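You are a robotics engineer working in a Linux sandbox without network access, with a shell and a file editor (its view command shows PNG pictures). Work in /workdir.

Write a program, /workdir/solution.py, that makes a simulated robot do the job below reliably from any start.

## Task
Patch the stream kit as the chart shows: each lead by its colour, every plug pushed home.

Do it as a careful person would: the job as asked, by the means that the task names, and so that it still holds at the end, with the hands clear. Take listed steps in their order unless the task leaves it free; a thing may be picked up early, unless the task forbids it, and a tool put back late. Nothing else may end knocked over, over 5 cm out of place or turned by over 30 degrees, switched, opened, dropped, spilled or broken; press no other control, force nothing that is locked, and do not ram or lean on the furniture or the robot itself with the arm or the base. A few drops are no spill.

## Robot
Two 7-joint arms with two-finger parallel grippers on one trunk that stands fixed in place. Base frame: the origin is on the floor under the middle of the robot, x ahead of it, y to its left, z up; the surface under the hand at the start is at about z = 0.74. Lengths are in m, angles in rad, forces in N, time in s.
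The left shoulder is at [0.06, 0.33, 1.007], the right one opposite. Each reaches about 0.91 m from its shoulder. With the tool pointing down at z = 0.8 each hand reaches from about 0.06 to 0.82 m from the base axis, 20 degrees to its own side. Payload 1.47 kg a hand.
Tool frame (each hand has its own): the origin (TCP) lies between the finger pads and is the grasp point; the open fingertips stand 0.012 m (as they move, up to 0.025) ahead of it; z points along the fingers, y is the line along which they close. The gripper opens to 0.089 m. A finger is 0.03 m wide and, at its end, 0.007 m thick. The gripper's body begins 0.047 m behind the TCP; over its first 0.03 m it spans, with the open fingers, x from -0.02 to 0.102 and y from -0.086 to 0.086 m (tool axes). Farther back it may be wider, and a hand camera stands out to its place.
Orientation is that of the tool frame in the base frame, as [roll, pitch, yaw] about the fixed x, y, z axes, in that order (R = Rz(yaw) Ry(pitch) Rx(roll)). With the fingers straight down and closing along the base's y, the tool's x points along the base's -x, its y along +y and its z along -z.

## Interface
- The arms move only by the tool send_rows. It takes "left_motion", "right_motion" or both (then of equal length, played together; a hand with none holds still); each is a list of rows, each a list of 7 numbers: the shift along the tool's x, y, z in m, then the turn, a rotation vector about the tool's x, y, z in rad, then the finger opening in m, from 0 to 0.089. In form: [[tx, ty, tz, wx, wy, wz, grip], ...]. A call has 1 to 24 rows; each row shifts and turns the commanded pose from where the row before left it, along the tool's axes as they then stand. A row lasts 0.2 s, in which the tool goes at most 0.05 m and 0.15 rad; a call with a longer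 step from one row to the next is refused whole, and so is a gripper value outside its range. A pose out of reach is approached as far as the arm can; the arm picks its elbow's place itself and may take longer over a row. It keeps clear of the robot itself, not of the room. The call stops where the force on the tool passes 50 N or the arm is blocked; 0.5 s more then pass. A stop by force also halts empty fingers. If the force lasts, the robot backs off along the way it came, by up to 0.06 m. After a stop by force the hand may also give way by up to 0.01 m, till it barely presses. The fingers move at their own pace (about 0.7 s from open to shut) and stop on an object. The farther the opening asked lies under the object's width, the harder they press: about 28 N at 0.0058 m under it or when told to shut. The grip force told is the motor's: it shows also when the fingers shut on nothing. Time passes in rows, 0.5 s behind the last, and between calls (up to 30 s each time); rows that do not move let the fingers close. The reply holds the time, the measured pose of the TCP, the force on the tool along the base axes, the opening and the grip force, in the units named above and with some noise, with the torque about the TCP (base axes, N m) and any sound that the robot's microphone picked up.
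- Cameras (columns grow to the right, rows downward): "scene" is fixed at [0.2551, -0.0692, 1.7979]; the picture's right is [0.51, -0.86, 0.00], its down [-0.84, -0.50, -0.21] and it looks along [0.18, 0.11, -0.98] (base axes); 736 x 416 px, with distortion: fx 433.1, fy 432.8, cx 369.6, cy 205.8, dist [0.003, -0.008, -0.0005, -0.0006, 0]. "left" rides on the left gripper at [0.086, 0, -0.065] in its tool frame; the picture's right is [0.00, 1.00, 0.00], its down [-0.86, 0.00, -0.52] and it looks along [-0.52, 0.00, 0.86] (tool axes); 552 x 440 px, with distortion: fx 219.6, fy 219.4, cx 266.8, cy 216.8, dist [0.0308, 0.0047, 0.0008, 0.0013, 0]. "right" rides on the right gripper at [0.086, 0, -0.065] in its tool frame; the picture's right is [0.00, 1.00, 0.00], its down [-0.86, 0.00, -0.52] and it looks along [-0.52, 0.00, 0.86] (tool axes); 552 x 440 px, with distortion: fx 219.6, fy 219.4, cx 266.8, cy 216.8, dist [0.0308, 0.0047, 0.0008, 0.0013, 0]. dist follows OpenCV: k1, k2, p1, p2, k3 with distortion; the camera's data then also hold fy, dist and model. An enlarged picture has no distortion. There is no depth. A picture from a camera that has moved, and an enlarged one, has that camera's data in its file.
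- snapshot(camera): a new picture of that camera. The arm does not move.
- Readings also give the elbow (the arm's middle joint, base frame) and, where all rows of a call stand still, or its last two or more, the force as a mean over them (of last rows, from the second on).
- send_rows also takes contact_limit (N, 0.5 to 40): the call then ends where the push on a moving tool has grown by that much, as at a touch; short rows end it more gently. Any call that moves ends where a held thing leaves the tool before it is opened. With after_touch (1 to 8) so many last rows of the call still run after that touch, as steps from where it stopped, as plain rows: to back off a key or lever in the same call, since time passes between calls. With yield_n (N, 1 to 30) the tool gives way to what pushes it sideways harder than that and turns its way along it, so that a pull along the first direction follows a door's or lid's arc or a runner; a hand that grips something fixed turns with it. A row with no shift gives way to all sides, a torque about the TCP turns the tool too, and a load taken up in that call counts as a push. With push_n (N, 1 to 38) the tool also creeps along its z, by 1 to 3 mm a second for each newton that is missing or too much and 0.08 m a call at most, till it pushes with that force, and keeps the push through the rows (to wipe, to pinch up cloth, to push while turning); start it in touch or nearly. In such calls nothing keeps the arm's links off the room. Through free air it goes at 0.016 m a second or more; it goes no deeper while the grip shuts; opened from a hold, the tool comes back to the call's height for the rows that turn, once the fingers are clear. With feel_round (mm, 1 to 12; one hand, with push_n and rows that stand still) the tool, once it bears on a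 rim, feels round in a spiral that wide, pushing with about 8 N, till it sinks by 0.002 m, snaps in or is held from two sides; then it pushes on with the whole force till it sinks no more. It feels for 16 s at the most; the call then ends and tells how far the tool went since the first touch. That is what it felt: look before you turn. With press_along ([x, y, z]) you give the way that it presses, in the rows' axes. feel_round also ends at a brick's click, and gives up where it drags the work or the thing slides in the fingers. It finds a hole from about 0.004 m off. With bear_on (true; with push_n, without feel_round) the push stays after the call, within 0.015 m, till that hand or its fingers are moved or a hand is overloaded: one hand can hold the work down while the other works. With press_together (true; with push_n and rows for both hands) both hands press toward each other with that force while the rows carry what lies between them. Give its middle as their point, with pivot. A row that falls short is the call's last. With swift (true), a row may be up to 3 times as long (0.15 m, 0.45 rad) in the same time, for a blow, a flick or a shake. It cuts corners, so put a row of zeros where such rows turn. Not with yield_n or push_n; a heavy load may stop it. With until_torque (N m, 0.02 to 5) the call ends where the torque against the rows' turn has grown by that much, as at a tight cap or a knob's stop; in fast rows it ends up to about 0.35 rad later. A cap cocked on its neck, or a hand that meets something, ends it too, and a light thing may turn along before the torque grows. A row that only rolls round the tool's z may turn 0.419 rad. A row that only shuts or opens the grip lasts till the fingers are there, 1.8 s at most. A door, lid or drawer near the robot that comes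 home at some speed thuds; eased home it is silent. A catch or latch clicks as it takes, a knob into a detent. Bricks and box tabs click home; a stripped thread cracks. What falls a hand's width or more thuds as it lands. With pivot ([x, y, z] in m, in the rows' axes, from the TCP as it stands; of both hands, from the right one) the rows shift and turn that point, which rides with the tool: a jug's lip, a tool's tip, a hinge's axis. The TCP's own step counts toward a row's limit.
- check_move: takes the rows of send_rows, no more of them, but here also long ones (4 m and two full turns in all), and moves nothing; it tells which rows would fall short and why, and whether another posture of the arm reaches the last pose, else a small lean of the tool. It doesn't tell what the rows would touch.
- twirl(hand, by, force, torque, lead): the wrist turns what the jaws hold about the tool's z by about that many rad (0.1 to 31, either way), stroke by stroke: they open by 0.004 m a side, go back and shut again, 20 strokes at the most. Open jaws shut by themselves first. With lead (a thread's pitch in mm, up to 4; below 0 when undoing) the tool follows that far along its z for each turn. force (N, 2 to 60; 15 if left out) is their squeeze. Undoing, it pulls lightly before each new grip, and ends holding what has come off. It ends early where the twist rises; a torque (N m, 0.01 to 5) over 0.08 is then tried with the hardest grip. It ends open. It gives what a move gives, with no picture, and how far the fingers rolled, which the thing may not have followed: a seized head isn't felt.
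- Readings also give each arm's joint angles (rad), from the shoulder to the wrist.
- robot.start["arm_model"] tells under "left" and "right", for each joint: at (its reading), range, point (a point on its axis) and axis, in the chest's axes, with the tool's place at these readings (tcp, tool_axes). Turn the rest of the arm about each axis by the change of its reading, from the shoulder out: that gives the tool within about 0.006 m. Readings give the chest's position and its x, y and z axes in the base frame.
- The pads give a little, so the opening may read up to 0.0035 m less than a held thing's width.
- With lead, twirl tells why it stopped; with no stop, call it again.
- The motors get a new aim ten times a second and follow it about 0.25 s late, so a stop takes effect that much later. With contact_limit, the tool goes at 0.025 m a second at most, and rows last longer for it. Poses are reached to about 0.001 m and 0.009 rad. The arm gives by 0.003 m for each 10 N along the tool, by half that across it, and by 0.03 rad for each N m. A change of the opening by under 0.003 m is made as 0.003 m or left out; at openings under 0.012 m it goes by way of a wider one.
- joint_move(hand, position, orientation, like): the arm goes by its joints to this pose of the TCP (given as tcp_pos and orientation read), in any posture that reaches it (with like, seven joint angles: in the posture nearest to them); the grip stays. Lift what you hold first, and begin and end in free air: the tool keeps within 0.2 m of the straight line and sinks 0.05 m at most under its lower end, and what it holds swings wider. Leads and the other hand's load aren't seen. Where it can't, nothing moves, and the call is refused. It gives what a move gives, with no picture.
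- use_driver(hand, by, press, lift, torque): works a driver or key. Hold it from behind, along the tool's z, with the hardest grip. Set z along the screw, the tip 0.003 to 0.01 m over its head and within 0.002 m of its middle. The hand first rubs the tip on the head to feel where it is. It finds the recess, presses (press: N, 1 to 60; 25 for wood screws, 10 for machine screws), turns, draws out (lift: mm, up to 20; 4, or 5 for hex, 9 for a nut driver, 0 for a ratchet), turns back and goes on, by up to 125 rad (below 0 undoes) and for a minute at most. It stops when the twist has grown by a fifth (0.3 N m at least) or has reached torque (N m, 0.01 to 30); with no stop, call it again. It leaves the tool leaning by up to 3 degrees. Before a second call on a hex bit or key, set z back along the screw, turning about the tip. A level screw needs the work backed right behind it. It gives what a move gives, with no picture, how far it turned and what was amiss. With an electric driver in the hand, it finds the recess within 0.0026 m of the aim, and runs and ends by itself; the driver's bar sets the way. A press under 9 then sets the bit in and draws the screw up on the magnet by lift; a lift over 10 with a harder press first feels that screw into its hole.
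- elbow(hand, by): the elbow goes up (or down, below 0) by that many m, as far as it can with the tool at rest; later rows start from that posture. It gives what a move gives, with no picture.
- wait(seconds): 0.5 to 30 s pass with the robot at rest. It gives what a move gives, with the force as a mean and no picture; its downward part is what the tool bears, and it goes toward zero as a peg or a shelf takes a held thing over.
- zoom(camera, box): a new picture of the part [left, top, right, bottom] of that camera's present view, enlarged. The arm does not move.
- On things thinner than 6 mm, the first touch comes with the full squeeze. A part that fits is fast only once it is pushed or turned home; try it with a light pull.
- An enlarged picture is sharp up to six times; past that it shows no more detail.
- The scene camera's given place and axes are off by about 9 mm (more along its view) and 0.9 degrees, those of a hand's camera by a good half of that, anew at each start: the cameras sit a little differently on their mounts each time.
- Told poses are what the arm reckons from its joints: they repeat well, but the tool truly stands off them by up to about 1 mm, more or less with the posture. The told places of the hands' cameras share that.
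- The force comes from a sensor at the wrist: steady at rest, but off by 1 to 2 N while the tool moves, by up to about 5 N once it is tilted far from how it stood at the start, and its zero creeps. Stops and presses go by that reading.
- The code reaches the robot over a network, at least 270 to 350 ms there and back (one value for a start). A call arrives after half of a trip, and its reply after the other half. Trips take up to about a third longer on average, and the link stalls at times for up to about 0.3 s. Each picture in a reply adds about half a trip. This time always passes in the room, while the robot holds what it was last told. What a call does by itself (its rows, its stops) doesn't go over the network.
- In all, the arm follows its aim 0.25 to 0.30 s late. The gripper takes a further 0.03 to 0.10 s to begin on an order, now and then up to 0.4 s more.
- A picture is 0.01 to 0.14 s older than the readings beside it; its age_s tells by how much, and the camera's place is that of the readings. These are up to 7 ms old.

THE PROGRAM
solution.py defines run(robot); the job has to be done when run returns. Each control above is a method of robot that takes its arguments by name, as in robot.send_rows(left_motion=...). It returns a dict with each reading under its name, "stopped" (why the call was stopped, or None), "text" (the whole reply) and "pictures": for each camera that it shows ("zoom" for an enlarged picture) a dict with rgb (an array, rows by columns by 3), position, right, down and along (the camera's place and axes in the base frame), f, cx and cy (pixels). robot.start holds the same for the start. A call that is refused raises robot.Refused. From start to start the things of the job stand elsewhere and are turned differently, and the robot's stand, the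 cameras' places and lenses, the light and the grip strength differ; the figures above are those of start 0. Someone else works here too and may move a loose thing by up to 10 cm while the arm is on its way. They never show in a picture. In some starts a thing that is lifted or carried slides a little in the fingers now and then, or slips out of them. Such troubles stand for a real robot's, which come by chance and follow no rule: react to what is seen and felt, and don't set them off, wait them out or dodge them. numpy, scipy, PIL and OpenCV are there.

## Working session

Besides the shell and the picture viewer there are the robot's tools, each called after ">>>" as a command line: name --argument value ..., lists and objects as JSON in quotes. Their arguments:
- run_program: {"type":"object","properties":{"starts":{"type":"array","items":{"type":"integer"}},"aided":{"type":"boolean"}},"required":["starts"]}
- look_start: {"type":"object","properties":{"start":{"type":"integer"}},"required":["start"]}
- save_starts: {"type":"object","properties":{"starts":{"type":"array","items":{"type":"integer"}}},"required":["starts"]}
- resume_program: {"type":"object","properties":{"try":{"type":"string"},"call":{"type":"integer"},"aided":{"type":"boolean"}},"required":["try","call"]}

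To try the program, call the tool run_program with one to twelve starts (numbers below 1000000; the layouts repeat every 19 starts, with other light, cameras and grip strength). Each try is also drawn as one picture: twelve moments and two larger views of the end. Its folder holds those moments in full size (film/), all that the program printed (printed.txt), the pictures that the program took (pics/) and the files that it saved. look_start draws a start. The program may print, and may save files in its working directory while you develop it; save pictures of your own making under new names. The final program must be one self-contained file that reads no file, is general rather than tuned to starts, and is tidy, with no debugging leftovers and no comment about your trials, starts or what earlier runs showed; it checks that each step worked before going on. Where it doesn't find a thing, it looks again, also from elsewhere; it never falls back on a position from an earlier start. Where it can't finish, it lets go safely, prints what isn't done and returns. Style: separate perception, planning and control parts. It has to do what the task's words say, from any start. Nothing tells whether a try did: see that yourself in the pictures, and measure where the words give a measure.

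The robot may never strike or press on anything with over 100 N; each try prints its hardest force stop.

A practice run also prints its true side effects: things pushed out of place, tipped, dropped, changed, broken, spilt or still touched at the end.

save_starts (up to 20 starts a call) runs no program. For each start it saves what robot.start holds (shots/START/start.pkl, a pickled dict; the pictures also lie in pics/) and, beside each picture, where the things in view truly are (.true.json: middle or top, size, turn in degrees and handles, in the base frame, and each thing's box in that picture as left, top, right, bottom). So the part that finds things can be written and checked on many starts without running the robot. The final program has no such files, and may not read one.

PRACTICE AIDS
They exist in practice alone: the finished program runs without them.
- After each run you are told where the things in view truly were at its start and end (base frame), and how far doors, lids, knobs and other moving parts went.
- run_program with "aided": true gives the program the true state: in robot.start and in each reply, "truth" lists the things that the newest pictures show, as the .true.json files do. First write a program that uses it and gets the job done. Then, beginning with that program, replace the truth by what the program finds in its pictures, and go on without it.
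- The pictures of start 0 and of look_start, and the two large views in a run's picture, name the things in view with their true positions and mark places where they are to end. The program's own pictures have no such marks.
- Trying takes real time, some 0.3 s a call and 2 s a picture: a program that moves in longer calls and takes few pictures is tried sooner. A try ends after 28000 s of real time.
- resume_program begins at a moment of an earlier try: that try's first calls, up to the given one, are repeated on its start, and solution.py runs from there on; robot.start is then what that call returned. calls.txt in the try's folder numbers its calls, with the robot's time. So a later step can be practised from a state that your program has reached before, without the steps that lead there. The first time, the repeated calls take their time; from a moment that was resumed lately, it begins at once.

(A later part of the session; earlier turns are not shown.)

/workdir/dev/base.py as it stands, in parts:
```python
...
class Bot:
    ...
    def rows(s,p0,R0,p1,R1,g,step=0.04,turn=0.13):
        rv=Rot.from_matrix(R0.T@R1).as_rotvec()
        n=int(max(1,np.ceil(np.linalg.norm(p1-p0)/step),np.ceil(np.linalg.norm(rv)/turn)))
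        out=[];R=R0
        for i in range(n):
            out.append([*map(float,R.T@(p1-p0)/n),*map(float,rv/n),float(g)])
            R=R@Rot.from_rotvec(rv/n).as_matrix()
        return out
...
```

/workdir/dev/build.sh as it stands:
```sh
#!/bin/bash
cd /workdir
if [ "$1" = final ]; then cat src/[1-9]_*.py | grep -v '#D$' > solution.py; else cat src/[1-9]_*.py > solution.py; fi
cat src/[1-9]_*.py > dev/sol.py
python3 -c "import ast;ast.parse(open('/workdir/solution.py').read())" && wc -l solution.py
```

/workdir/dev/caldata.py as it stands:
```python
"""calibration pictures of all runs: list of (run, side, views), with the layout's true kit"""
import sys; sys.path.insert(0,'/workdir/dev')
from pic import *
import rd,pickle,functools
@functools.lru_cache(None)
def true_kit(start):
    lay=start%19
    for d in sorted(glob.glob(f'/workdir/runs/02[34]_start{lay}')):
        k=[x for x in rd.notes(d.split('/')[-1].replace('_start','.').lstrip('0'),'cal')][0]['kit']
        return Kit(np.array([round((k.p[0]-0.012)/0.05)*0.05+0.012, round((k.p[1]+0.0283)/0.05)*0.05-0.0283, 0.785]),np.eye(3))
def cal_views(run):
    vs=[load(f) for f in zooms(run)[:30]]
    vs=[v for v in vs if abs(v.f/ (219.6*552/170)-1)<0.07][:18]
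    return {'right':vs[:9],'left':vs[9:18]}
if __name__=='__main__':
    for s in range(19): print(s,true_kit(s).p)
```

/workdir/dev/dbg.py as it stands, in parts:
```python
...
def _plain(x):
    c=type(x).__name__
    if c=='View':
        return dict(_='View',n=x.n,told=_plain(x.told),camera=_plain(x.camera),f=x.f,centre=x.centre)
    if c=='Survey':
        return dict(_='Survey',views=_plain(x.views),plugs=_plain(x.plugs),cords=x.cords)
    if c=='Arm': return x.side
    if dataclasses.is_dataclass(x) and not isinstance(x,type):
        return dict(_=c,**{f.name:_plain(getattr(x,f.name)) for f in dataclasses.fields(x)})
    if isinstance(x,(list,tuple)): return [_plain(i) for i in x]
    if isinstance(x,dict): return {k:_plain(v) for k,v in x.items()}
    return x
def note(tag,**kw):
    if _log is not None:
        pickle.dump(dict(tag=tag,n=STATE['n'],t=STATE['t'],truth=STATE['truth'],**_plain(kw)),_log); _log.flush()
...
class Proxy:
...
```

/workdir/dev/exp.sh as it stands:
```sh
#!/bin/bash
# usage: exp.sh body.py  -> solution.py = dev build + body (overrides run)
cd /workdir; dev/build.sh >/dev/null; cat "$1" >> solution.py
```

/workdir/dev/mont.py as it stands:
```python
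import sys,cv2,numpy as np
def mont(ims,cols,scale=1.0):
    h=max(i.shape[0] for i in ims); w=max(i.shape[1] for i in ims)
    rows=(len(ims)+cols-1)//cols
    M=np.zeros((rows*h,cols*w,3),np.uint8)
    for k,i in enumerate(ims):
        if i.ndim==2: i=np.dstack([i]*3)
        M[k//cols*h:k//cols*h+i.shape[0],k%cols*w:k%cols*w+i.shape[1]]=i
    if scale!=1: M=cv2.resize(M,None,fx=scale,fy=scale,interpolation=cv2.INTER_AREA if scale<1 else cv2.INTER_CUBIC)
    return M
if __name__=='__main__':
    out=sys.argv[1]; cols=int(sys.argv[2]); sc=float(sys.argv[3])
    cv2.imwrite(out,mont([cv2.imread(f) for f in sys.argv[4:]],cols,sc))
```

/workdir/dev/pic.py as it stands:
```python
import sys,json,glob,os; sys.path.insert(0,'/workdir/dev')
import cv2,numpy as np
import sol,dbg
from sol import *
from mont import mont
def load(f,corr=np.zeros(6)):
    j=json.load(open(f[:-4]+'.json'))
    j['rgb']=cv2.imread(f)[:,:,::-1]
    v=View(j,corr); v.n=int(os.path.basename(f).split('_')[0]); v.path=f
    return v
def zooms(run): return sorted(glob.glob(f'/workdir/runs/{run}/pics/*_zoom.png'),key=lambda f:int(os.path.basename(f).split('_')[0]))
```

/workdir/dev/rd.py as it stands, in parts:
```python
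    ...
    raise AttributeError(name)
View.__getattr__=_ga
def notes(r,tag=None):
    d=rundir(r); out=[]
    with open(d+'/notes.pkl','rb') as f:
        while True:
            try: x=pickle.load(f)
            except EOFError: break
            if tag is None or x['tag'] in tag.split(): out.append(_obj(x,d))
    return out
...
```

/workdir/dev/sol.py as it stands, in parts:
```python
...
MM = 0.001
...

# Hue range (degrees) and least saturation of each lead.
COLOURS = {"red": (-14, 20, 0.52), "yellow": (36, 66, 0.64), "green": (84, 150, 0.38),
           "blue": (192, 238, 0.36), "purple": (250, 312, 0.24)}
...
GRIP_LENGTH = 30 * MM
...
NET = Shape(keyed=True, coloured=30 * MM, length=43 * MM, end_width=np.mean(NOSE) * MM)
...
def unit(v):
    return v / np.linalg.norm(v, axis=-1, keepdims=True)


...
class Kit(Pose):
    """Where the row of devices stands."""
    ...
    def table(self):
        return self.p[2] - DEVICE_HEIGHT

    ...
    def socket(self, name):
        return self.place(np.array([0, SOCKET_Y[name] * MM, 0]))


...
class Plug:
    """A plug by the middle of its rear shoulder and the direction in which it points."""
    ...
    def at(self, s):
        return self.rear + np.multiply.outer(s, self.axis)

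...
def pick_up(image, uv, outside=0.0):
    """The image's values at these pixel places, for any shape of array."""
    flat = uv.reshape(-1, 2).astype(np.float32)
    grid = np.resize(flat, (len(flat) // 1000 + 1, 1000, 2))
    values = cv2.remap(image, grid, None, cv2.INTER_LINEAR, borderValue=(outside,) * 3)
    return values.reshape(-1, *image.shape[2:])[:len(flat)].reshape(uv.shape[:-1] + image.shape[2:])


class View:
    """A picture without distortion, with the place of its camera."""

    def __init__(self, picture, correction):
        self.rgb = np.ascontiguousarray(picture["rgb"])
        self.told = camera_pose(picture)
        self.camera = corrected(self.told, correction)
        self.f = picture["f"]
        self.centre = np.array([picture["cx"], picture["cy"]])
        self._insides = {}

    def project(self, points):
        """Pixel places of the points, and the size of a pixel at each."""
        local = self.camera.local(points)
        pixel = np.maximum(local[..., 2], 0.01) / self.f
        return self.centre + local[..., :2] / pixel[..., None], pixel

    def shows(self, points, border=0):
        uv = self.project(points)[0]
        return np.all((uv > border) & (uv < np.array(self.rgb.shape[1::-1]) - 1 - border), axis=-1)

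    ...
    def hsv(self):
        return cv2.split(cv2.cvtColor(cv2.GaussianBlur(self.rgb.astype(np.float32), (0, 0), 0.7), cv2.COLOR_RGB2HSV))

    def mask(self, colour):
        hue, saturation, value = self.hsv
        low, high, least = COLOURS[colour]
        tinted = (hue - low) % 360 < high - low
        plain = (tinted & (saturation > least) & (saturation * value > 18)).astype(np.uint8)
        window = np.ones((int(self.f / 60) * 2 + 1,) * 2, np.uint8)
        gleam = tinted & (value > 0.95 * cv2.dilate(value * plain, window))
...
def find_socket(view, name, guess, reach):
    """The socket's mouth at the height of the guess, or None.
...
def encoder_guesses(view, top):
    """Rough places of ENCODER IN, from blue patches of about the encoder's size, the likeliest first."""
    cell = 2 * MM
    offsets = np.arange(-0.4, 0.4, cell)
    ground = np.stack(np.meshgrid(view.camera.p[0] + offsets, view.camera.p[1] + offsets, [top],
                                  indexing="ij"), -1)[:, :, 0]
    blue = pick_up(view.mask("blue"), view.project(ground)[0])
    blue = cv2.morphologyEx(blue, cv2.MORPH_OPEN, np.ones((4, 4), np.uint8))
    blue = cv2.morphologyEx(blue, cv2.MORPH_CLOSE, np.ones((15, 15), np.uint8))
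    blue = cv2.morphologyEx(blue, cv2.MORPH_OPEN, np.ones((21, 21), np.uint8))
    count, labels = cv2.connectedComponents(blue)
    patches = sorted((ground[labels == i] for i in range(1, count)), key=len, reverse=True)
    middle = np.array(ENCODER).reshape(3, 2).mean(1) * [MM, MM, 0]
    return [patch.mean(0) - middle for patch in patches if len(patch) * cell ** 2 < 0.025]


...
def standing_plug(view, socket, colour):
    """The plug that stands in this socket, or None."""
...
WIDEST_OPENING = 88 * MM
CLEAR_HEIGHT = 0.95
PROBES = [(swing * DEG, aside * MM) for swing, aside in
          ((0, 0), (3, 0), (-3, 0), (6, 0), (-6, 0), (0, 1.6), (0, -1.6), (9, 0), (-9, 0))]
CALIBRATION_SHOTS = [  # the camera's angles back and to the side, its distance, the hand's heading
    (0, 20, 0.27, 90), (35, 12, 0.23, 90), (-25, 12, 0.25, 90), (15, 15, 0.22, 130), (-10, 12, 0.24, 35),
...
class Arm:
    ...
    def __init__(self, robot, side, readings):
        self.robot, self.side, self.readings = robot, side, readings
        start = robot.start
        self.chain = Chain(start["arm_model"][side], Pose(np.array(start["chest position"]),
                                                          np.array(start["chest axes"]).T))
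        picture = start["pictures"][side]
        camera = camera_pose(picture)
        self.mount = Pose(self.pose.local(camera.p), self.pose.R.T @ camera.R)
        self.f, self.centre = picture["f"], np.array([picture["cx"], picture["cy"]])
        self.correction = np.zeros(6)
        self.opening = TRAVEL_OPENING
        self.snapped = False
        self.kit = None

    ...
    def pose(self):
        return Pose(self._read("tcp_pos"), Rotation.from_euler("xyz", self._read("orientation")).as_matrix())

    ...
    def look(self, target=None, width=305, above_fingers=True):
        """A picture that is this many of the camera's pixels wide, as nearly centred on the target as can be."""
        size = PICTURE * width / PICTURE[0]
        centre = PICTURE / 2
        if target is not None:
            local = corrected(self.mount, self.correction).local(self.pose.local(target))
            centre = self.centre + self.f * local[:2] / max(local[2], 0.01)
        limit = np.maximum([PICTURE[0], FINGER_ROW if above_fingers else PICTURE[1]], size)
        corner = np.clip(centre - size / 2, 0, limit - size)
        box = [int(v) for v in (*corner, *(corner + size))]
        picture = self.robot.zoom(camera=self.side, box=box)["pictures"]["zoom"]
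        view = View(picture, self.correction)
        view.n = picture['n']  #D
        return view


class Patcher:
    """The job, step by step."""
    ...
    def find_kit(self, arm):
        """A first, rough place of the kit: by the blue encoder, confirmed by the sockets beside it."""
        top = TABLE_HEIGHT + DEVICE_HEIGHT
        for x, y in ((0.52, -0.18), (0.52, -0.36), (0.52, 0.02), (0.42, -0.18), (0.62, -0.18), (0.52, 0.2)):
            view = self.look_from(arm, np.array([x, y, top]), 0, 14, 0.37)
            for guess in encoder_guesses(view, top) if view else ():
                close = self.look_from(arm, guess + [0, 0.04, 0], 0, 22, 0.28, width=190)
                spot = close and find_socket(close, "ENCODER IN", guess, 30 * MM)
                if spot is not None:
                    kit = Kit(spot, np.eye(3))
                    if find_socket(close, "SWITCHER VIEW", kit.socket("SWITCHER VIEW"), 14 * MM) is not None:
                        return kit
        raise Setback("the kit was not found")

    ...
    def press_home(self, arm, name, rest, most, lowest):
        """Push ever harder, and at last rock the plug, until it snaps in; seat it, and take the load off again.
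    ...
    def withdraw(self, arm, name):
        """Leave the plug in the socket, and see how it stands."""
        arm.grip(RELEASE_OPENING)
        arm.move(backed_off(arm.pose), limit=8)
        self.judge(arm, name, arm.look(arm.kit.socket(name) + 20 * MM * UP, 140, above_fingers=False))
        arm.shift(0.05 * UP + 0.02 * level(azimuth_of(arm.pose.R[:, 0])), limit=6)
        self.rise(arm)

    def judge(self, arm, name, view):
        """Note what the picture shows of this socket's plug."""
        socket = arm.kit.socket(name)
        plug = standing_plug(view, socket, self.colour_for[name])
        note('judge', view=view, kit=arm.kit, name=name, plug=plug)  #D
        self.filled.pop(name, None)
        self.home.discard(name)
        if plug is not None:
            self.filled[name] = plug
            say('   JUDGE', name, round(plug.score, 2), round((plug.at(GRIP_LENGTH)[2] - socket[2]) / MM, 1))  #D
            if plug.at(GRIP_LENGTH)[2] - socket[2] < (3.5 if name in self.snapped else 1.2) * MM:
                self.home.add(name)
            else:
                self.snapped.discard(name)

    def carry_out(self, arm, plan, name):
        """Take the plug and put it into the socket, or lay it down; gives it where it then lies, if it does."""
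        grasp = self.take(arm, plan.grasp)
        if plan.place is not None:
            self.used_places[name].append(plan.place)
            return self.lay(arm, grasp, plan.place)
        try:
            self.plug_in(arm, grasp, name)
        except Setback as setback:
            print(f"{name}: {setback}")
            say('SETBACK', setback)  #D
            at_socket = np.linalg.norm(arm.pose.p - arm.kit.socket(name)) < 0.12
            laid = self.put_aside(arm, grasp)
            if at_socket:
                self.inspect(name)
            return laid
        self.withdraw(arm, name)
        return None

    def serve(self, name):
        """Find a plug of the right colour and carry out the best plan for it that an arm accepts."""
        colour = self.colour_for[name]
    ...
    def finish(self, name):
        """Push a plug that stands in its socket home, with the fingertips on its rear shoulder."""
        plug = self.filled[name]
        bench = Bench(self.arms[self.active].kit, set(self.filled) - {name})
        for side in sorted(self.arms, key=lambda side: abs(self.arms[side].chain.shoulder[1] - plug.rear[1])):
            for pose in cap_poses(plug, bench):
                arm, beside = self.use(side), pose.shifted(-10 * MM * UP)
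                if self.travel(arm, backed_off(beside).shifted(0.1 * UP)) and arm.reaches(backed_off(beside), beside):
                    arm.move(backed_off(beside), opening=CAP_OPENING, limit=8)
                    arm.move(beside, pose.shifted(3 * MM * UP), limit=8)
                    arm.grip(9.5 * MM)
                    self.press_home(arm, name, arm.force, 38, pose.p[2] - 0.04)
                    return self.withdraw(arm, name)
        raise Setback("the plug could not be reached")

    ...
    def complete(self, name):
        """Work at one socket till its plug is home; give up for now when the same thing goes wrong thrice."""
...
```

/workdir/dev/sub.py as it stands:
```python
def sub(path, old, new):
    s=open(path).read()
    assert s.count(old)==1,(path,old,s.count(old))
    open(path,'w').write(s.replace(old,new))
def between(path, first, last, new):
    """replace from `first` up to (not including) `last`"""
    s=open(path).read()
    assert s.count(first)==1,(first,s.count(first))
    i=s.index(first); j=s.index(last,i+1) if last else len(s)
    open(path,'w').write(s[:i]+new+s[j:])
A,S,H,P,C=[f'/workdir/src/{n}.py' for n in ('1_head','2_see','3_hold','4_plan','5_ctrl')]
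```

View /workdir/v/b.png

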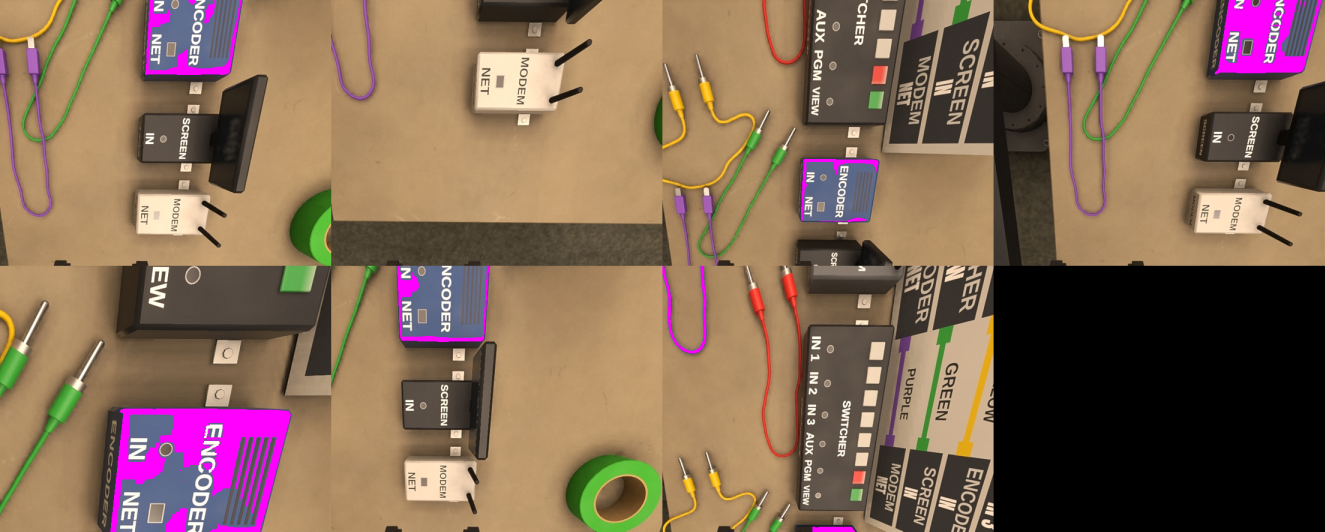

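```bash
cd /workdir; cat dev/seats.py; cat shots/32/pics/000_right.true.json | head -c 1500
```

```text
import sys; sys.path.insert(0,'/workdir/dev')
from rd import *
for r in sys.argv[1:]:
    hist={}
    for x in notes(r,'judge'):
        s=x['kit'].socket(x['name'])
        ts=[t for t in x['truth'] or [] if t['name'].endswith(' plug') and np.linalg.norm(np.array(t['centre'])[:2]-s[:2])<0.006]
        if ts: hist.setdefault(x['name'],[]).append(round((ts[0]['centre'][2]-(0.7985 if x['name'].endswith('NET') else 0.79))*1000,1))
    print(r,' '.join(f"{k.split()[0][:3]}{k.split()[-1][:3]}:{v[0]}/{v[-1]}" for k,v in hist.items()))
{"time_s": 0.0, "things": [{"name": "red lead", "centre": [0.553, 0.044, 0.743], "corners": [[0.572, -0.045, 0.742], [0.565, 0.153, 0.747], [0.521, 0.138, 0.747], [0.541, -0.045, 0.742]], "top_z": 0.747, "box": [443, 93, 558, 147]}, {"name": "red plug", "centre": [0.511, 0.169, 0.747], "size": [0.015, 0.015, 0.07], "yaw": 35.0, "tilt": 90, "foot_top_z": [0.74, 0.755]}, {"name": "red plug", "centre": [0.554, 0.184, 0.747], "size": [0.015, 0.015, 0.07], "yaw": 33.0, "tilt": 90, "foot_top_z": [0.74, 0.755]}, {"name": "blue lead", "centre": [0.502, 0.288, 0.743], "corners": [[0.561, 0.219, 0.742], [0.47, 0.389, 0.747], [0.43, 0.365, 0.747], [0.529, 0.204, 0.742]], "top_z": 0.747}, {"name": "blue plug", "centre": [0.414, 0.394, 0.747], "size": [0.015, 0.015, 0.07], "yaw": 53.0, "tilt": 90, "foot_top_z": [0.74, 0.755]}, {"name": "blue plug", "centre": [0.453, 0.417, 0.747], "size": [0.015, 0.015, 0.07], "yaw": 40.0, "tilt": 90, "foot_top_z": [0.74, 0.755]}, {"name": "yellow lead", "centre": [0.476, -0.113, 0.744], "corners": [[0.522, -0.193, 0.744], [0.461, -0.008, 0.747], [0.419, -0.024, 0.747], [0.492, -0.2, 0.747]], "top_z": 0.747, "box": [338, -21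, 540, 105]}, {"name": "yellow plug", "centre": [0.407, 0.007, 0.747], "size": [0.015, 0.015, 0.07], "yaw": -160.0, "tilt": 90, "foot_top_z": [0.739, 0.756]}, {"name": "yellow plug", "centre": [0.45, 0.022, 0.747], "size": [0.015, 0.015, 0.07], "yaw": -160.0, "tilt": 90, "foot_top_z": [0.739, 0.756], "box": [532, 8, 565, 34]}, {"name":
```

>>> save_starts --starts '[111,200,201,202,203,204,205,206,207,208,209,210,211,212,213,214,215,216,217,218]'

```text
shots/111: start.pkl, pics/000_scene.true.json, pics/000_right.true.json, pics/000_left.true.json
shots/200: start.pkl, pics/000_scene.true.json, pics/000_right.true.json, pics/000_left.true.json
shots/201: start.pkl, pics/000_scene.true.json, pics/000_right.true.json, pics/000_left.true.json
shots/202: start.pkl, pics/000_scene.true.json, pics/000_right.true.json, pics/000_left.true.json
shots/203: start.pkl, pics/000_scene.true.json, pics/000_right.true.json, pics/000_left.true.json
shots/204: start.pkl, pics/000_scene.true.json, pics/000_right.true.json, pics/000_left.true.json
shots/205: start.pkl, pics/000_scene.true.json, pics/000_right.true.json, pics/000_left.true.json
shots/206: start.pkl, pics/000_scene.true.json, pics/000_right.true.json, pics/000_left.true.json
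shots/207: start.pkl, pics/000_scene.true.json, pics/000_right.true.json, pics/000_left.true.json
shots/208: start.pkl, pics/000_scene.true.json, pics/000_right.true.json, pics/000_left.true.json
shots/209: start.pkl, pics/000_scene.true.json, pics/000_right.true.json, pics/000_left.true.json
shots/210: start.pkl, pics/000_scene.true.json, pics/000_right.true.json, pics/000_left.true.json
shots/211: start.pkl, pics/000_scene.true.json, pics/000_right.true.json, pics/000_left.true.json
shots/212: start.pkl, pics/000_scene.true.json, pics/000_right.true.json, pics/000_left.true.json
shots/213: start.pkl, pics/000_scene.true.json, pics/000_right.true.json, pics/000_left.true.json
shots/214: start.pkl, pics/000_scene.true.json, pics/000_right.true.json, pics/000_left.true.json
shots/215: start.pkl, pics/000_scene.true.json, pics/000_right.true.json, pics/000_left.true.json
shots/216: start.pkl, pics/000_scene.true.json, pics/000_right.true.json, pics/000_left.true.json
shots/217: start.pkl, pics/000_scene.true.json, pics/000_right.true.json, pics/000_left.true.json
shots/218: start.pkl, pics/000_scene.true.json, pics/000_right.true.json, pics/000_left.true.json
```

>>> save_starts --starts '[219,220,221,222,223,224,225,226,227,228,229,230,231,232,233,234,235,236,237,238]'

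```text
shots/219: start.pkl, pics/000_scene.true.json, pics/000_right.true.json, pics/000_left.true.json
shots/220: start.pkl, pics/000_scene.true.json, pics/000_right.true.json, pics/000_left.true.json
shots/221: start.pkl, pics/000_scene.true.json, pics/000_right.true.json, pics/000_left.true.json
shots/222: start.pkl, pics/000_scene.true.json, pics/000_right.true.json, pics/000_left.true.json
shots/223: start.pkl, pics/000_scene.true.json, pics/000_right.true.json, pics/000_left.true.json
shots/224: start.pkl, pics/000_scene.true.json, pics/000_right.true.json, pics/000_left.true.json
shots/225: start.pkl, pics/000_scene.true.json, pics/000_right.true.json, pics/000_left.true.json
shots/226: start.pkl, pics/000_scene.true.json, pics/000_right.true.json, pics/000_left.true.json
shots/227: start.pkl, pics/000_scene.true.json, pics/000_right.true.json, pics/000_left.true.json
shots/228: start.pkl, pics/000_scene.true.json, pics/000_right.true.json, pics/000_left.true.json
shots/229: start.pkl, pics/000_scene.true.json, pics/000_right.true.json, pics/000_left.true.json
shots/230: start.pkl, pics/000_scene.true.json, pics/000_right.true.json, pics/000_left.true.json
shots/231: start.pkl, pics/000_scene.true.json, pics/000_right.true.json, pics/000_left.true.json
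shots/232: start.pkl, pics/000_scene.true.json, pics/000_right.true.json, pics/000_left.true.json
shots/233: start.pkl, pics/000_scene.true.json, pics/000_right.true.json, pics/000_left.true.json
shots/234: start.pkl, pics/000_scene.true.json, pics/000_right.true.json, pics/000_left.true.json
shots/235: start.pkl, pics/000_scene.true.json, pics/000_right.true.json, pics/000_left.true.json
shots/236: start.pkl, pics/000_scene.true.json, pics/000_right.true.json, pics/000_left.true.json
shots/237: start.pkl, pics/000_scene.true.json, pics/000_right.true.json, pics/000_left.true.json
shots/238: start.pkl, pics/000_scene.true.json, pics/000_right.true.json, pics/000_left.true.json
```

>>> save_starts --starts '[239,240,241,242,243,244,245,246,247,248,249,250,251,252,253,254,255,256,257,258]'

```text
shots/239: start.pkl, pics/000_scene.true.json, pics/000_right.true.json, pics/000_left.true.json
shots/240: start.pkl, pics/000_scene.true.json, pics/000_right.true.json, pics/000_left.true.json
shots/241: start.pkl, pics/000_scene.true.json, pics/000_right.true.json, pics/000_left.true.json
shots/242: start.pkl, pics/000_scene.true.json, pics/000_right.true.json, pics/000_left.true.json
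shots/243: start.pkl, pics/000_scene.true.json, pics/000_right.true.json, pics/000_left.true.json
shots/244: start.pkl, pics/000_scene.true.json, pics/000_right.true.json, pics/000_left.true.json
shots/245: start.pkl, pics/000_scene.true.json, pics/000_right.true.json, pics/000_left.true.json
shots/246: start.pkl, pics/000_scene.true.json, pics/000_right.true.json, pics/000_left.true.json
shots/247: start.pkl, pics/000_scene.true.json, pics/000_right.true.json, pics/000_left.true.json
shots/248: start.pkl, pics/000_scene.true.json, pics/000_right.true.json, pics/000_left.true.json
shots/249: start.pkl, pics/000_scene.true.json, pics/000_right.true.json, pics/000_left.true.json
shots/250: start.pkl, pics/000_scene.true.json, pics/000_right.true.json, pics/000_left.true.json
shots/251: start.pkl, pics/000_scene.true.json, pics/000_right.true.json, pics/000_left.true.json
shots/252: start.pkl, pics/000_scene.true.json, pics/000_right.true.json, pics/000_left.true.json
shots/253: start.pkl, pics/000_scene.true.json, pics/000_right.true.json, pics/000_left.true.json
shots/254: start.pkl, pics/000_scene.true.json, pics/000_right.true.json, pics/000_left.true.json
shots/255: start.pkl, pics/000_scene.true.json, pics/000_right.true.json, pics/000_left.true.json
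shots/256: start.pkl, pics/000_scene.true.json, pics/000_right.true.json, pics/000_left.true.json
shots/257: start.pkl, pics/000_scene.true.json, pics/000_right.true.json, pics/000_left.true.json
shots/258: start.pkl, pics/000_scene.true.json, pics/000_right.true.json, pics/000_left.true.json
```

```bash
cd /workdir; cat > /tmp/t3.py <<'EOF'
import sys; sys.path.insert(0,'/workdir/dev')
from pic import *
ims=[];rows=[]
for s in [111,*range(200,259)]:
    for side in ('right','left'):
        v=load(f'shots/{s}/pics/000_{side}.png')
        h,sa,val=v.hsv
        m=(h>15)&(h<75)&(sa>0.08)&(sa<0.62)&(val>70)
        t=np.median(v.rgb[m],0)
        rows.append((s,side,t,np.median(h[m]),np.median(sa[m]),np.percentile(sa[m],95),m.mean()))
        if side=='right':
            im=v.rgb[:,:,::-1].copy(); cv2.putText(im,str(s),(5,40),0,1.4,(255,255,255),3); ims.append(im)
rows.sort(key=lambda r:r[4])
for r in rows[:6]+rows[55:58]+rows[-8:]: print(r[0],r[1],r[2],'hue %.0f sat %.2f p95 %.2f frac %.2f'%r[3:])
a=np.array([[r[3],r[4],r[2].max()] for r in rows]); print(np.percentile(a,[0,5,50,95,100],axis=0).round(2))
cv2.imwrite('v/a.png',mont(ims,10,0.27))
EOF
python3 /tmp/t3.py
```

```text
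219 left [152. 148. 129.] hue 49 sat 0.15 p95 0.18 frac 0.42
207 right [155. 151. 129.] hue 51 sat 0.17 p95 0.19 frac 0.45
204 left [178. 176. 147.] hue 57 sat 0.18 p95 0.20 frac 0.54
200 right [158. 150. 127.] hue 45 sat 0.20 p95 0.21 frac 0.43
231 left [175. 167. 139.] hue 47 sat 0.21 p95 0.25 frac 0.36
248 right [148. 140. 113.] hue 56 sat 0.21 p95 0.28 frac 0.72
236 left [159. 139. 110.] hue 35 sat 0.31 p95 0.34 frac 0.63
250 left [176. 158. 120.] hue 42 sat 0.31 p95 0.34 frac 0.60
224 right [147. 132. 102.] hue 41 sat 0.31 p95 0.33 frac 0.63
238 left [138. 117.  86.] hue 37 sat 0.38 p95 0.40 frac 0.69
205 right [158. 135.  97.] hue 37 sat 0.38 p95 0.40 frac 0.60
254 right [154. 133.  94.] hue 39 sat 0.39 p95 0.41 frac 0.64
215 right [162. 138.  96.] hue 38 sat 0.40 p95 0.42 frac 0.70
240 left [166. 147. 100.] hue 43 sat 0.40 p95 0.42 frac 0.70
221 left [164. 138.  97.] hue 37 sat 0.41 p95 0.43 frac 0.74
111 right [164. 132.  95.] hue 32 sat 0.42 p95 0.44 frac 0.70
252 right [177. 143. 101.] hue 33 sat 0.42 p95 0.45 frac 0.66
[[ 32.43   0.15 116.  ]
 [ 35.83   0.22 135.  ]
 [ 40.86   0.31 158.  ]
 [ 48.34   0.38 184.1 ]
 [ 56.74   0.42 198.  ]]
```

View /workdir/v/a.png

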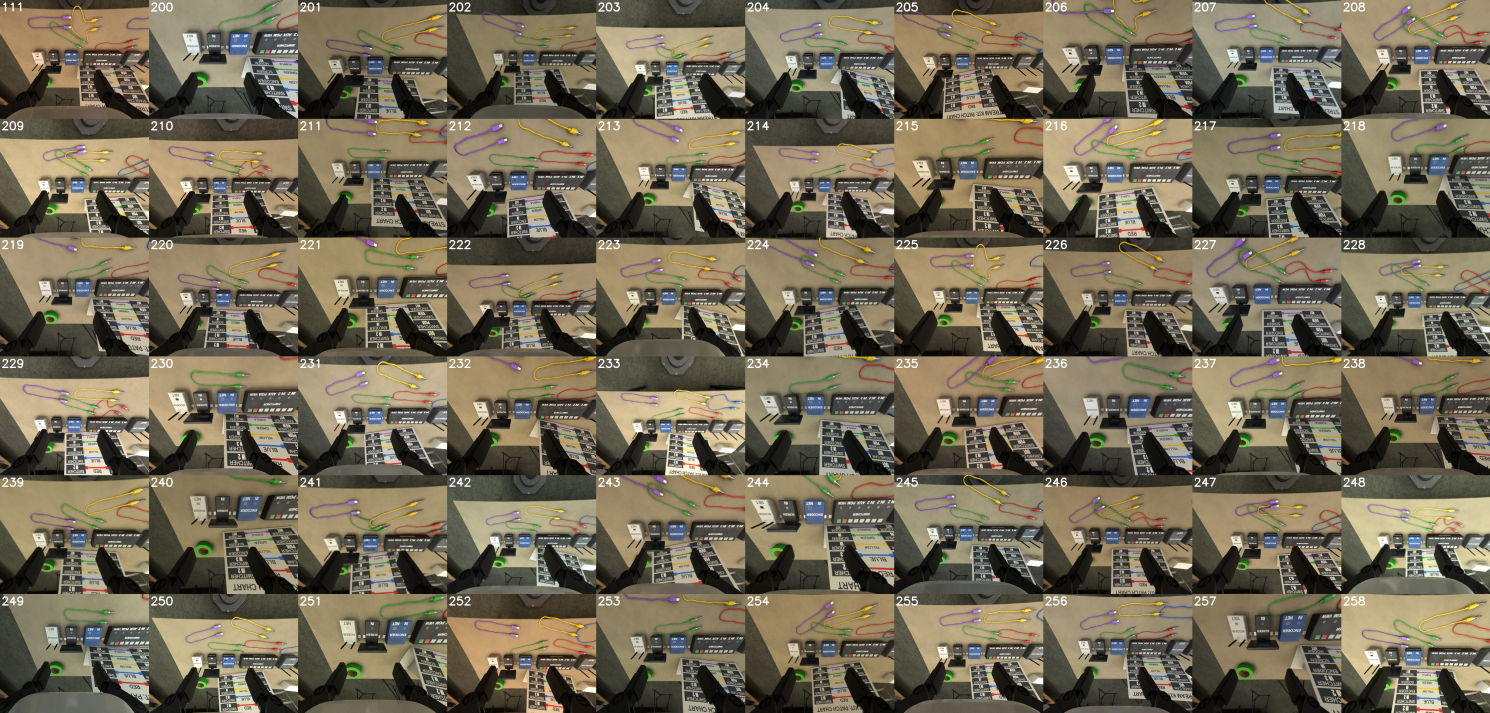

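```bash
cd /workdir; cat > /tmp/t4.py <<'EOF'
import sys; sys.path.insert(0,'/workdir/dev')
from pic import *
import pickle
REF=np.array([158,142,109.])
def gains(rgb):
    px=rgb[:243].reshape(-1,3).astype(float)
    px=px[px.sum(1)>np.percentile(px.sum(1),50)]
    t=np.median(px/px.mean(1,keepdims=True),0)
    return REF/REF.mean()/t
def hsv(rgb): return cv2.split(cv2.cvtColor(cv2.GaussianBlur(rgb.astype(np.float32),(0,0),0.7),cv2.COLOR_RGB2HSV))
res={}; G=[]
for s in [111,*range(200,259),*range(19)]:
    for side in ('right','left'):
        v=load(f'shots/{s}/pics/000_{side}.png'); g=gains(v.rgb); G.append(g)
        things=json.load(open(f'shots/{s}/pics/000_{side}.true.json'))['things']
        H0=hsv(v.rgb); H1=hsv(v.rgb*g)
        h,sa,val=H0; m=(h>15)&(h<75)&(sa>0.08)&(sa<0.62)&(val>70)
        for k,H in enumerate((H0,H1)): res.setdefault(('table',k),[]).append((np.median(H[0][m]),np.median(H[1][m])))
        m=(H1[0]>192)&(H1[0]<240)&(H1[1]>0.15); m[300:]=0
        m=cv2.erode(m.astype(np.uint8),np.ones((5,5)))>0
        if m.sum()>300:
            for k,H in enumerate((H0,H1)): res.setdefault(('encoder',k),[]).append((np.median(H[0][m]),np.median(H[1][m])))
        for t in things:
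            if not t['name'].endswith(' plug'): continue
            c=t['name'].split()[0]; p=np.array(t['centre'])
            if not v.shows(p,20): continue
            uv,px=v.project(p); r=int(0.025/px); u,w=uv.astype(int)
            if w>260: continue
            lo,hi,least=COLOURS[c]
            m=((H1[0]-lo+10)%360<hi-lo+20)&(H1[1]>least-0.12)
            box=np.zeros_like(m); box[max(0,w-r):w+r,max(0,u-r):u+r]=1
            m=cv2.erode((m&box).astype(np.uint8),np.ones((4,4)))>0
            if m.sum()>15:
                for k,H in enumerate((H0,H1)): res.setdefault((c,k),[]).append((np.median((H[0][m]+30)%360-30),np.percentile(H[1][m],20)))
for key in sorted(res):
    a=np.array(res[key]); print(key,len(a),'hue',np.percentile(a[:,0],[0,5,50,95,100]).round(0),'sat',np.percentile(a[:,1],[0,5,50,95,100]).round(2),COLOURS.get(key[0]))
print(np.percentile(G,[0,5,50,95,100],axis=0))
EOF
python3 /tmp/t4.py
```

```text
('blue', 0) 142 hue [213. 215. 217. 218. 219.] sat [0.45 0.53 0.58 0.65 0.72] (192, 238, 0.36)
('blue', 1) 142 hue [214. 215. 217. 218. 218.] sat [0.47 0.53 0.59 0.64 0.69] (192, 238, 0.36)
('encoder', 0) 158 hue [212. 215. 217. 220. 221.] sat [0.3  0.41 0.49 0.57 0.66] None
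('encoder', 1) 158 hue [215. 216. 218. 219. 219.] sat [0.38 0.45 0.49 0.53 0.63] None
('green', 0) 303 hue [105. 110. 115. 122. 126.] sat [0.45 0.49 0.54 0.58 0.64] (84, 150, 0.38)
('green', 1) 303 hue [111. 114. 116. 117. 118.] sat [0.47 0.5  0.54 0.57 0.61] (84, 150, 0.38)
('purple', 0) 173 hue [260. 265. 276. 286. 299.] sat [0.31 0.36 0.42 0.48 0.52] (250, 312, 0.24)
('purple', 1) 173 hue [272. 272. 274. 277. 286.] sat [0.31 0.36 0.42 0.47 0.51] (250, 312, 0.24)
('red', 0) 228 hue [2. 3. 5. 7. 8.] sat [0.57 0.62 0.68 0.73 0.74] (-14, 20, 0.52)
('red', 1) 228 hue [4. 4. 5. 6. 8.] sat [0.6  0.63 0.68 0.71 0.73] (-14, 20, 0.52)
('table', 0) 158 hue [32. 37. 41. 48. 57.] sat [0.15 0.22 0.31 0.38 0.42] None
('table', 1) 158 hue [40. 40. 41. 42. 47.] sat [0.24 0.29 0.31 0.31 0.31] None
('yellow', 0) 235 hue [43. 45. 48. 54. 57.] sat [0.55 0.63 0.74 0.81 0.83] (36, 66, 0.64)
('yellow', 1) 235 hue [46. 47. 48. 52. 56.] sat [0.55 0.64 0.74 0.8  0.82] (36, 66, 0.64)
[[0.9141 0.9744 0.8865]
 [0.9542 0.9853 0.9309]
 [0.9972 1.0008 1.0054]
 [1.057  1.0141 1.073 ]
 [1.0898 1.0249 1.1188]]
```

```bash
cd /workdir; cat > /tmp/e4.py <<'EOF'
import sys; sys.path.insert(0,'/workdir/dev')
from sub import *
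sub(A,'''# Hue range (degrees) and least saturation of each lead.
''','''# The table's colour, and in the same light each lead's hue range (degrees) and least saturation.
TABLE_RGB = np.array([158, 142, 109])
''')
sub(S,'''class View:
    """A picture without distortion, with the place of its camera."""

    def __init__(self, picture, correction):
''','''def white_balance(picture):
    """Gains that take the colour cast out of a camera's pictures; the brighter half of this one is mostly table."""
    pixels = picture["rgb"][:len(picture["rgb"]) // 2].reshape(-1, 3) + 1.0
    pixels = pixels[pixels.sum(1) >= np.median(pixels.sum(1))]
    gains = np.clip(unit(TABLE_RGB) / np.median(unit(pixels), 0), 0.85, 1.18)
    return gains / gains.min()


class View:
    """A picture without distortion, with the place of its camera."""

    def __init__(self, picture, correction, gains):
''')
sub(S,'''        self._insides = {}

    def project''','''        self.gains = gains
        self._insides = {}

    def project''')
sub(S,'''        return cv2.split(cv2.cvtColor(cv2.GaussianBlur(self.rgb.astype(np.float32), (0, 0), 0.7), cv2.COLOR_RGB2HSV))

    def mask(self, colour):
        hue, saturation, value = self.hsv
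        low, high, least = COLOURS[colour]
        tinted = (hue - low) % 360 < high - low
        plain = (tinted & (saturation > least) & (saturation * value > 18)).astype(np.uint8)
''','''        balanced = np.minimum(self.rgb * self.gains, 255).astype(np.float32)
        return cv2.split(cv2.cvtColor(cv2.GaussianBlur(balanced, (0, 0), 0.7), cv2.COLOR_RGB2HSV))

    def mask(self, colour, paler=0.0):
        hue, saturation, value = self.hsv
        low, high, least = COLOURS[colour]
        tinted = (hue - low) % 360 < high - low
        plain = (tinted & (saturation > least - paler) & (saturation * value > 18)).astype(np.uint8)
''')
sub(S,'pick_up(view.mask("blue"), view','pick_up(view.mask("blue", paler=0.12), view')
sub(C,'''        self.correction = np.zeros(6)
''','''        self.correction = np.zeros(6)
        self.gains = white_balance(picture)
''')
sub(C,'View(picture, self.correction)','View(picture, self.correction, self.gains)')
sub(C,'''                    if find_socket(close, "SWITCHER VIEW", kit.socket("SWITCHER VIEW"), 14 * MM) is not None:
                        return kit
''','''                    if any(find_socket(close, name, kit.socket(name), 14 * MM) is not None
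                           for name in ("ENCODER NET", "SWITCHER VIEW")):
                        return kit
''')
sub('/workdir/dev/dbg.py',"f=x.f,centre=x.centre)","f=x.f,centre=x.centre,gains=x.gains)")
sub('/workdir/dev/rd.py',"View.__getattr__=_ga","View.__getattr__=_ga\nView.gains=np.ones(3)")
sub('/workdir/dev/pic.py',"def load(f,corr=np.zeros(6)):","def load(f,corr=np.zeros(6),gains=np.ones(3)):")
sub('/workdir/dev/pic.py',"View(j,corr)","View(j,corr,gains)")
EOF
python3 /tmp/e4.py; dev/build.sh; cat > /tmp/t5.py <<'EOF'
import sys; sys.path.insert(0,'/workdir/dev')
from pic import *
from caldata import true_kit
errs=[]
for s in [111,*range(200,259),*range(19)]:
    v=load(f'shots/{s}/pics/000_right.png'); g=white_balance({'rgb':v.rgb}); v=load(v.path,gains=g)
    k=true_kit(s); gs=encoder_guesses(v,0.785)
    e=np.linalg.norm(gs[0]-k.p)*1000 if gs else -1
    errs.append(e)
    if e<0 or e>20 or len(gs)>1: print(s,len(gs),round(e))
print(np.percentile(errs,[0,50,90,100]))
v=load('shots/111/pics/000_right.png'); g=white_balance({'rgb':v.rgb}); print(g)
for f in zooms('033_start111'): print(encoder_guesses(load(f,gains=g),0.785))
print(true_kit(111).p)
EOF
python3 /tmp/t5.py
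cat > /tmp/t6.py <<'EOF'
import sys; sys.path.insert(0,'/workdir/dev')
from rd import *
first=[];later=[]
for d in sorted(glob.glob('runs/02[34]_*')+glob.glob('runs/033_*')):
    r=d.split('/')[-1].replace('_start','.').lstrip('0'); seen=set()
    for x in notes(r,'judge'):
        s=x['kit'].socket(x['name']); p=x['plug']
        ts=[t for t in x['truth'] or [] if t['name'].endswith(' plug') and np.linalg.norm(np.array(t['centre'])[:2]-s[:2])<0.006]
        close=np.linalg.norm(x['view'].camera.p-s)<0.2
        if p is None or not ts: continue
        true=(ts[0]['centre'][2]-(0.7985 if x['name'].endswith('NET') else 0.79))*1000
        (first if close else later).append(((p.at(0.03)[2]-s[2])*1000,true,r,x['name'],x['n']))
for L in (first,later):
    a=np.array([l[:2] for l in L]); ok=a[:,1]<0.9
    print(len(a),np.percentile(a[ok,0],[0,1,10,50,90,99,100]).round(1))
    print([(round(l[0],1),round(l[1],1),*l[2:]) for l in L if l[1]>0.9 or l[0]>0.9])
EOF
python3 /tmp/t6.py
```

```text
1923 solution.py
249 2 8
[ 0.6579  6.1839 10.1377 16.3184]
[1.     1.1136 1.199 ]
[array([ 0.4985, -0.0334,  0.785 ])]
[]
[array([ 0.4966, -0.0192,  0.785 ])]
[array([ 0.5098, -0.0356,  0.785 ])]
[array([ 0.4951, -0.0163,  0.785 ])]
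[array([ 0.5147, -0.0336,  0.785 ])]
[]
[ 0.512  -0.0283  0.785 ]
330 [-2.8 -2.3 -1.2 -0.4  0.3  1.1  1.2]
[(np.float64(0.4), 1.0, '23.1', 'SCREEN IN', 129), (np.float64(1.0), 1.0, '23.1', 'STAGE CAM OUT', 532), (np.float64(1.0), 1.0, '23.10', 'SWITCHER VIEW', 375), (np.float64(-1.1), 1.0, '23.10', 'SWITCHER IN 2', 517), (np.float64(1.7), 1.5, '23.11', 'ENCODER NET', 339), (np.float64(-0.0), 1.0, '23.2', 'SCREEN IN', 155), (np.float64(-0.1), 1.0, '23.2', 'SWITCHER VIEW', 426), (np.float64(0.4), 1.0, '23.2', 'SWITCHER IN 2', 565), (np.float64(0.5), 1.0, '23.3', 'SWITCHER IN 2', 447), (np.float64(0.8), 1.0, '23.5', 'SWITCHER PGM', 374), (np.float64(-0.3), 1.0, '23.5', 'SWITCHER IN 2', 453), (np.float64(0.0), 1.0, '23.6', 'STAGE CAM OUT', 693), (np.float64(0.6), 1.0, '23.7', 'ENCODER IN', 381), (np.float64(0.9), 1.0, '23.8', 'CROWD CAM OUT', 456), (np.float64(0.7), 1.5, '23.9', 'ENCODER NET', 250), (np.float64(1.2), 0.5, '24.10', 'ENCODER NET', 173), (np.float64(2.1), 1.5, '24.11', 'ENCODER NET', 256), (np.float64(1.6), 3.0, '24.11', 'STAGE CAM OUT', 587), (np.float64(1.0), 1.0, '24.12', 'ENCODER IN', 247), (np.float64(0.1), 1.0, '24.12', 'SWITCHER PGM', 349), (np.float64(3.6), 4.0, '24.13', 'SCREEN IN', 236), (np.float64(3.0), 3.5, '24.13', 'ENCODER NET', 299), (np.float64(0.7), 1.0, '24.13', 'ENCODER IN', 353), (np.float64(-0.5), 1.0, '24.13', 'SWITCHER IN 2', 628), (np.float64(1.2), 0.5, '24.14', 'ENCODER NET', 172), (np.float64(0.8), 1.0, '24.16', 'SCREEN IN', 139), (np.float64(0.6), 2.0, '24.16', 'SWITCHER VIEW', 282), (np.float64(1.1), 1.0, '24.16', 'SWITCHER IN 2', 457), (np.float64(1.6), 1.5, '24.18', 'MODEM NET', 88), (np.float64(0.7), 1.0, '24.18', 'SCREEN IN', 166), (np.float64(1.1), 2.0, '24.18', 'CROWD CAM OUT', 535), (np.float64(-0.3), 1.0, '24.2', 'SWITCHER VIEW',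 360), (np.float64(0.6), 1.0, '24.4', 'SCREEN IN', 152), (np.float64(-0.4), 1.0, '24.4', 'SWITCHER IN 3', 376), (np.float64(4.9), 5.0, '24.4', 'CROWD CAM OUT', 823), (np.float64(3.8), 5.0, '24.4', 'CROWD CAM OUT', 846), (np.float64(1.2), 0.0, '33.112', 'SWITCHER IN 3', 415), (np.float64(2.2), 2.5, '33.24', 'ENCODER NET', 223), (np.float64(1.0), 0.5, '33.26', 'ENCODER NET', 217), (np.float64(1.0), 0.5, '33.32', 'ENCODER NET', 226)]
407 [-10.7  -3.6  -2.3  -1.5  -0.3   9.8  15.6]
[(np.float64(0.2), 1.0, '23.1', 'STAGE CAM OUT', 536), (np.float64(-1.3), 1.0, '23.1', 'SCREEN IN', 553), (np.float64(-0.9), 1.0, '23.10', 'SWITCHER IN 2', 627), (np.float64(-1.0), 1.0, '23.10', 'SWITCHER VIEW', 634), (np.float64(-0.9), 1.0, '23.10', 'SWITCHER IN 2', 816), (np.float64(-0.6), 1.0, '23.10', 'SWITCHER VIEW', 823), (np.float64(5.4), 0.0, '23.11', 'SWITCHER IN 2', 651), (np.float64(-0.1), 1.5, '23.11', 'ENCODER NET', 666), (np.float64(6.0), 0.0, '23.11', 'SWITCHER IN 2', 743), (np.float64(0.5), 1.5, '23.11', 'ENCODER NET', 758), (np.float64(-1.1), 1.0, '23.2', 'SWITCHER IN 2', 691), (np.float64(-1.1), 1.0, '23.2', 'SWITCHER VIEW', 697), (np.float64(1.8), 1.0, '23.2', 'SCREEN IN', 708), (np.float64(0.9), 0.5, '23.2', 'MODEM NET', 710), (np.float64(-1.0), 1.0, '23.2', 'SWITCHER IN 2', 886), (np.float64(-0.3), 1.0, '23.2', 'SWITCHER VIEW', 892), (np.float64(1.7), 1.0, '23.2', 'SCREEN IN', 903), (np.float64(9.7), 0.0, '23.3', 'CROWD CAM OUT', 532), (np.float64(-0.4), 1.0, '23.3', 'SWITCHER IN 2', 536), (np.float64(10.1), 0.0, '23.3', 'CROWD CAM OUT', 598), (np.float64(-0.7), 1.0, '23.3', 'SWITCHER IN 2', 602), (np.float64(-1.4), 1.0, '23.5', 'SWITCHER IN 2', 540), (np.float64(-0.5), 1.0, '23.5', 'SWITCHER PGM', 544), (np.float64(9.9), 0.0, '23.5', 'ENCODER IN', 549), (np.float64(15.6), 0.0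, '23.5', 'ENCODER IN', 551), (np.float64(-1.7), 1.0, '23.6', 'STAGE CAM OUT', 697), (np.float64(-1.5), 1.0, '23.6', 'STAGE CAM OUT', 897), (np.float64(0.2), 1.0, '23.7', 'ENCODER IN', 700), (np.float64(-0.7), 1.0, '23.7', 'ENCODER IN', 890), (np.float64(-0.1), 1.0, '23.8', 'CROWD CAM OUT', 524), (np.float64(1.0), 1.5, '23.9', 'ENCODER NET', 632), (np.float64(0.9), 1.5, '24.11', 'ENCODER NET', 619), (np.float64(-1.4), 1.0, '24.12', 'SWITCHER PGM', 562), (np.float64(1.3), 1.0, '24.12', 'ENCODER IN', 567), (np.float64(-1.6), 1.0, '24.13', 'SWITCHER IN 2', 754), (np.float64(-0.2), 1.0, '24.13', 'ENCODER IN', 763), (np.float64(5.1), 8.0, '24.15', 'SWITCHER IN 2', 1216), (np.float64(4.9), 8.0, '24.15', 'SWITCHER IN 2', 1218), (np.float64(5.3), 8.0, '24.15', 'SWITCHER IN 2', 1220), (np.float64(0.4), 1.0, '24.16', 'SWITCHER IN 2', 563), (np.float64(-0.8), 2.0, '24.16', 'SWITCHER VIEW', 569), (np.float64(0.5), 1.0, '24.16', 'SCREEN IN', 576), (np.float64(0.1), 2.0, '24.18', 'CROWD CAM OUT', 601), (np.float64(13.0), 0.5, '24.18', 'ENCODER NET', 614), (np.float64(-1.2), 1.0, '24.18', 'SCREEN IN', 618), (np.float64(-0.3), 1.5, '24.18', 'MODEM NET', 620), (np.float64(-1.3), 1.0, '24.2', 'SWITCHER VIEW', 632), (np.float64(-0.3), 1.0, '24.4', 'SWITCHER IN 3', 682), (np.float64(-0.8), 1.0, '24.4', 'SCREEN IN', 693), (np.float64(0.5), 1.0, '24.4', 'SWITCHER IN 3', 873), (np.float64(-1.2), 1.0, '24.4', 'SCREEN IN', 884), (np.float64(3.3), 0.0, '33.24', 'ENCODER IN', 559), (np.float64(1.0), 2.5, '33.24', 'ENCODER NET', 561), (np.float64(0.9), 0.5, '33.32', 'MODEM NET', 718)]
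```

```bash
cd /workdir; cat > /tmp/e5.py <<'EOF'
import sys; sys.path.insert(0,'/workdir/dev')
from sub import *
between(C,'    def judge(self, arm, name, view):','    def carry_out(','''    def judge(self, arm, name, view):
        """Note what the picture shows of this socket's plug."""
        plug = standing_plug(view, arm.kit.socket(name), self.colour_for[name])
        note('judge', view=view, kit=arm.kit, name=name, plug=plug)  #D
        self.filled.pop(name, None)
        self.home.discard(name)
        if plug is not None:
            self.filled[name] = plug
            say('   JUDGE', name, round(plug.score, 2), round(gap_under(plug, arm.kit) / MM, 1))  #D
            if gap_under(plug, arm.kit) < (LATCHED_GAP if name in self.snapped else SEATED_GAP):
                self.home.add(name)
            else:
                self.snapped.discard(name)

''')
sub(C,'''        self.withdraw(arm, name)
        return None
''','''        self.withdraw(arm, name)
        if name in self.home and gap_under(self.filled[name], arm.kit) > SEATED_GAP:
            self.home.discard(name)  # it has latched short of its seat
        return None
''')
sub(C,'self.press_home(arm, name, arm.force, 38, pose.p[2] - 0.04)','self.press_home(arm, name, arm.force, 23 if name in self.snapped else 38, pose.p[2] - 0.04)')
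sub(C,'CLEAR_HEIGHT = 0.95\n','CLEAR_HEIGHT = 0.95\nSEATED_GAP = 1.3 * MM  # the most that a picture shows under a plug that is home\nLATCHED_GAP = 3.5 * MM  # the same from farther off, for one that was heard to snap in\n')
s=open(S).read().rstrip('\n')
open(S,'w').write(s+'''


def gap_under(plug, kit):
    """How far a standing plug's grip is above the case."""
    return plug.at(GRIP_LENGTH)[2] - kit.p[2]


''')
EOF
python3 /tmp/e5.py; cat dev/build.sh
cat > dev/resume_head.py <<'EOF'

def resumed(robot, run, start, call):
    """a Patcher in the state of an earlier dev run"""
    import pickle
    ns=[]
    with open(f'/workdir/runs/{run}_start{start}/notes.pkl','rb') as f:
        while True:
            try: ns.append(pickle.load(f))
            except EOFError: break
    class R0: pass
    R0.start = pickle.load(open(f'/workdir/shots/{start}/start.pkl','rb'))
    p = Patcher(R0)
    for a in p.arms.values():
        a.robot = robot; a.readings.update(robot.start); a.opening = a.width
    for x in ns:
        if x['n'] > call: break
        if x['tag']=='cal':
            a=p.arms[x['side']]; a.kit=Kit(x['kit']['p'],x['kit']['R']); a.correction=x['correction']
        if x['tag']=='judge' and x['plug']:
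            q=x['plug']; p.filled[x['name']]=Plug(q['colour'],q['rear'],q['axis'],q['score']); p.home.add(x['name']); p.snapped.add(x['name'])
        if x['tag']=='call': p.active = x['kw'].get('hand') or ('left' if 'left_motion' in x['kw'] else 'right')
    return p
EOF
cat dev/resume_head.py > /tmp/x4.py; cat >> /tmp/x4.py <<'EOF'

def run(robot):
    robot = Proxy(robot)
    p = resumed(robot, '033', 24, 226)
    p.home.discard('ENCODER NET')
    p.complete('ENCODER NET')
    print(p.home)
EOF
dev/exp.sh /tmp/x4.py; sed -n 224,228p runs/033_start24/calls.txt
```

```text
#!/bin/bash
cd /workdir
if [ "$1" = final ]; then cat src/[1-9]_*.py | grep -v '#D$' > solution.py; else cat src/[1-9]_*.py > solution.py; fi
cat src/[1-9]_*.py > dev/sol.py
python3 -c "import ast;ast.parse(open('/workdir/solution.py').read())" && wc -l solution.py
224 452.1 s send_rows
225 456.6 s send_rows
226 456.8 s zoom
227 460.3 s joint_move
228 460.6 s zoom
```

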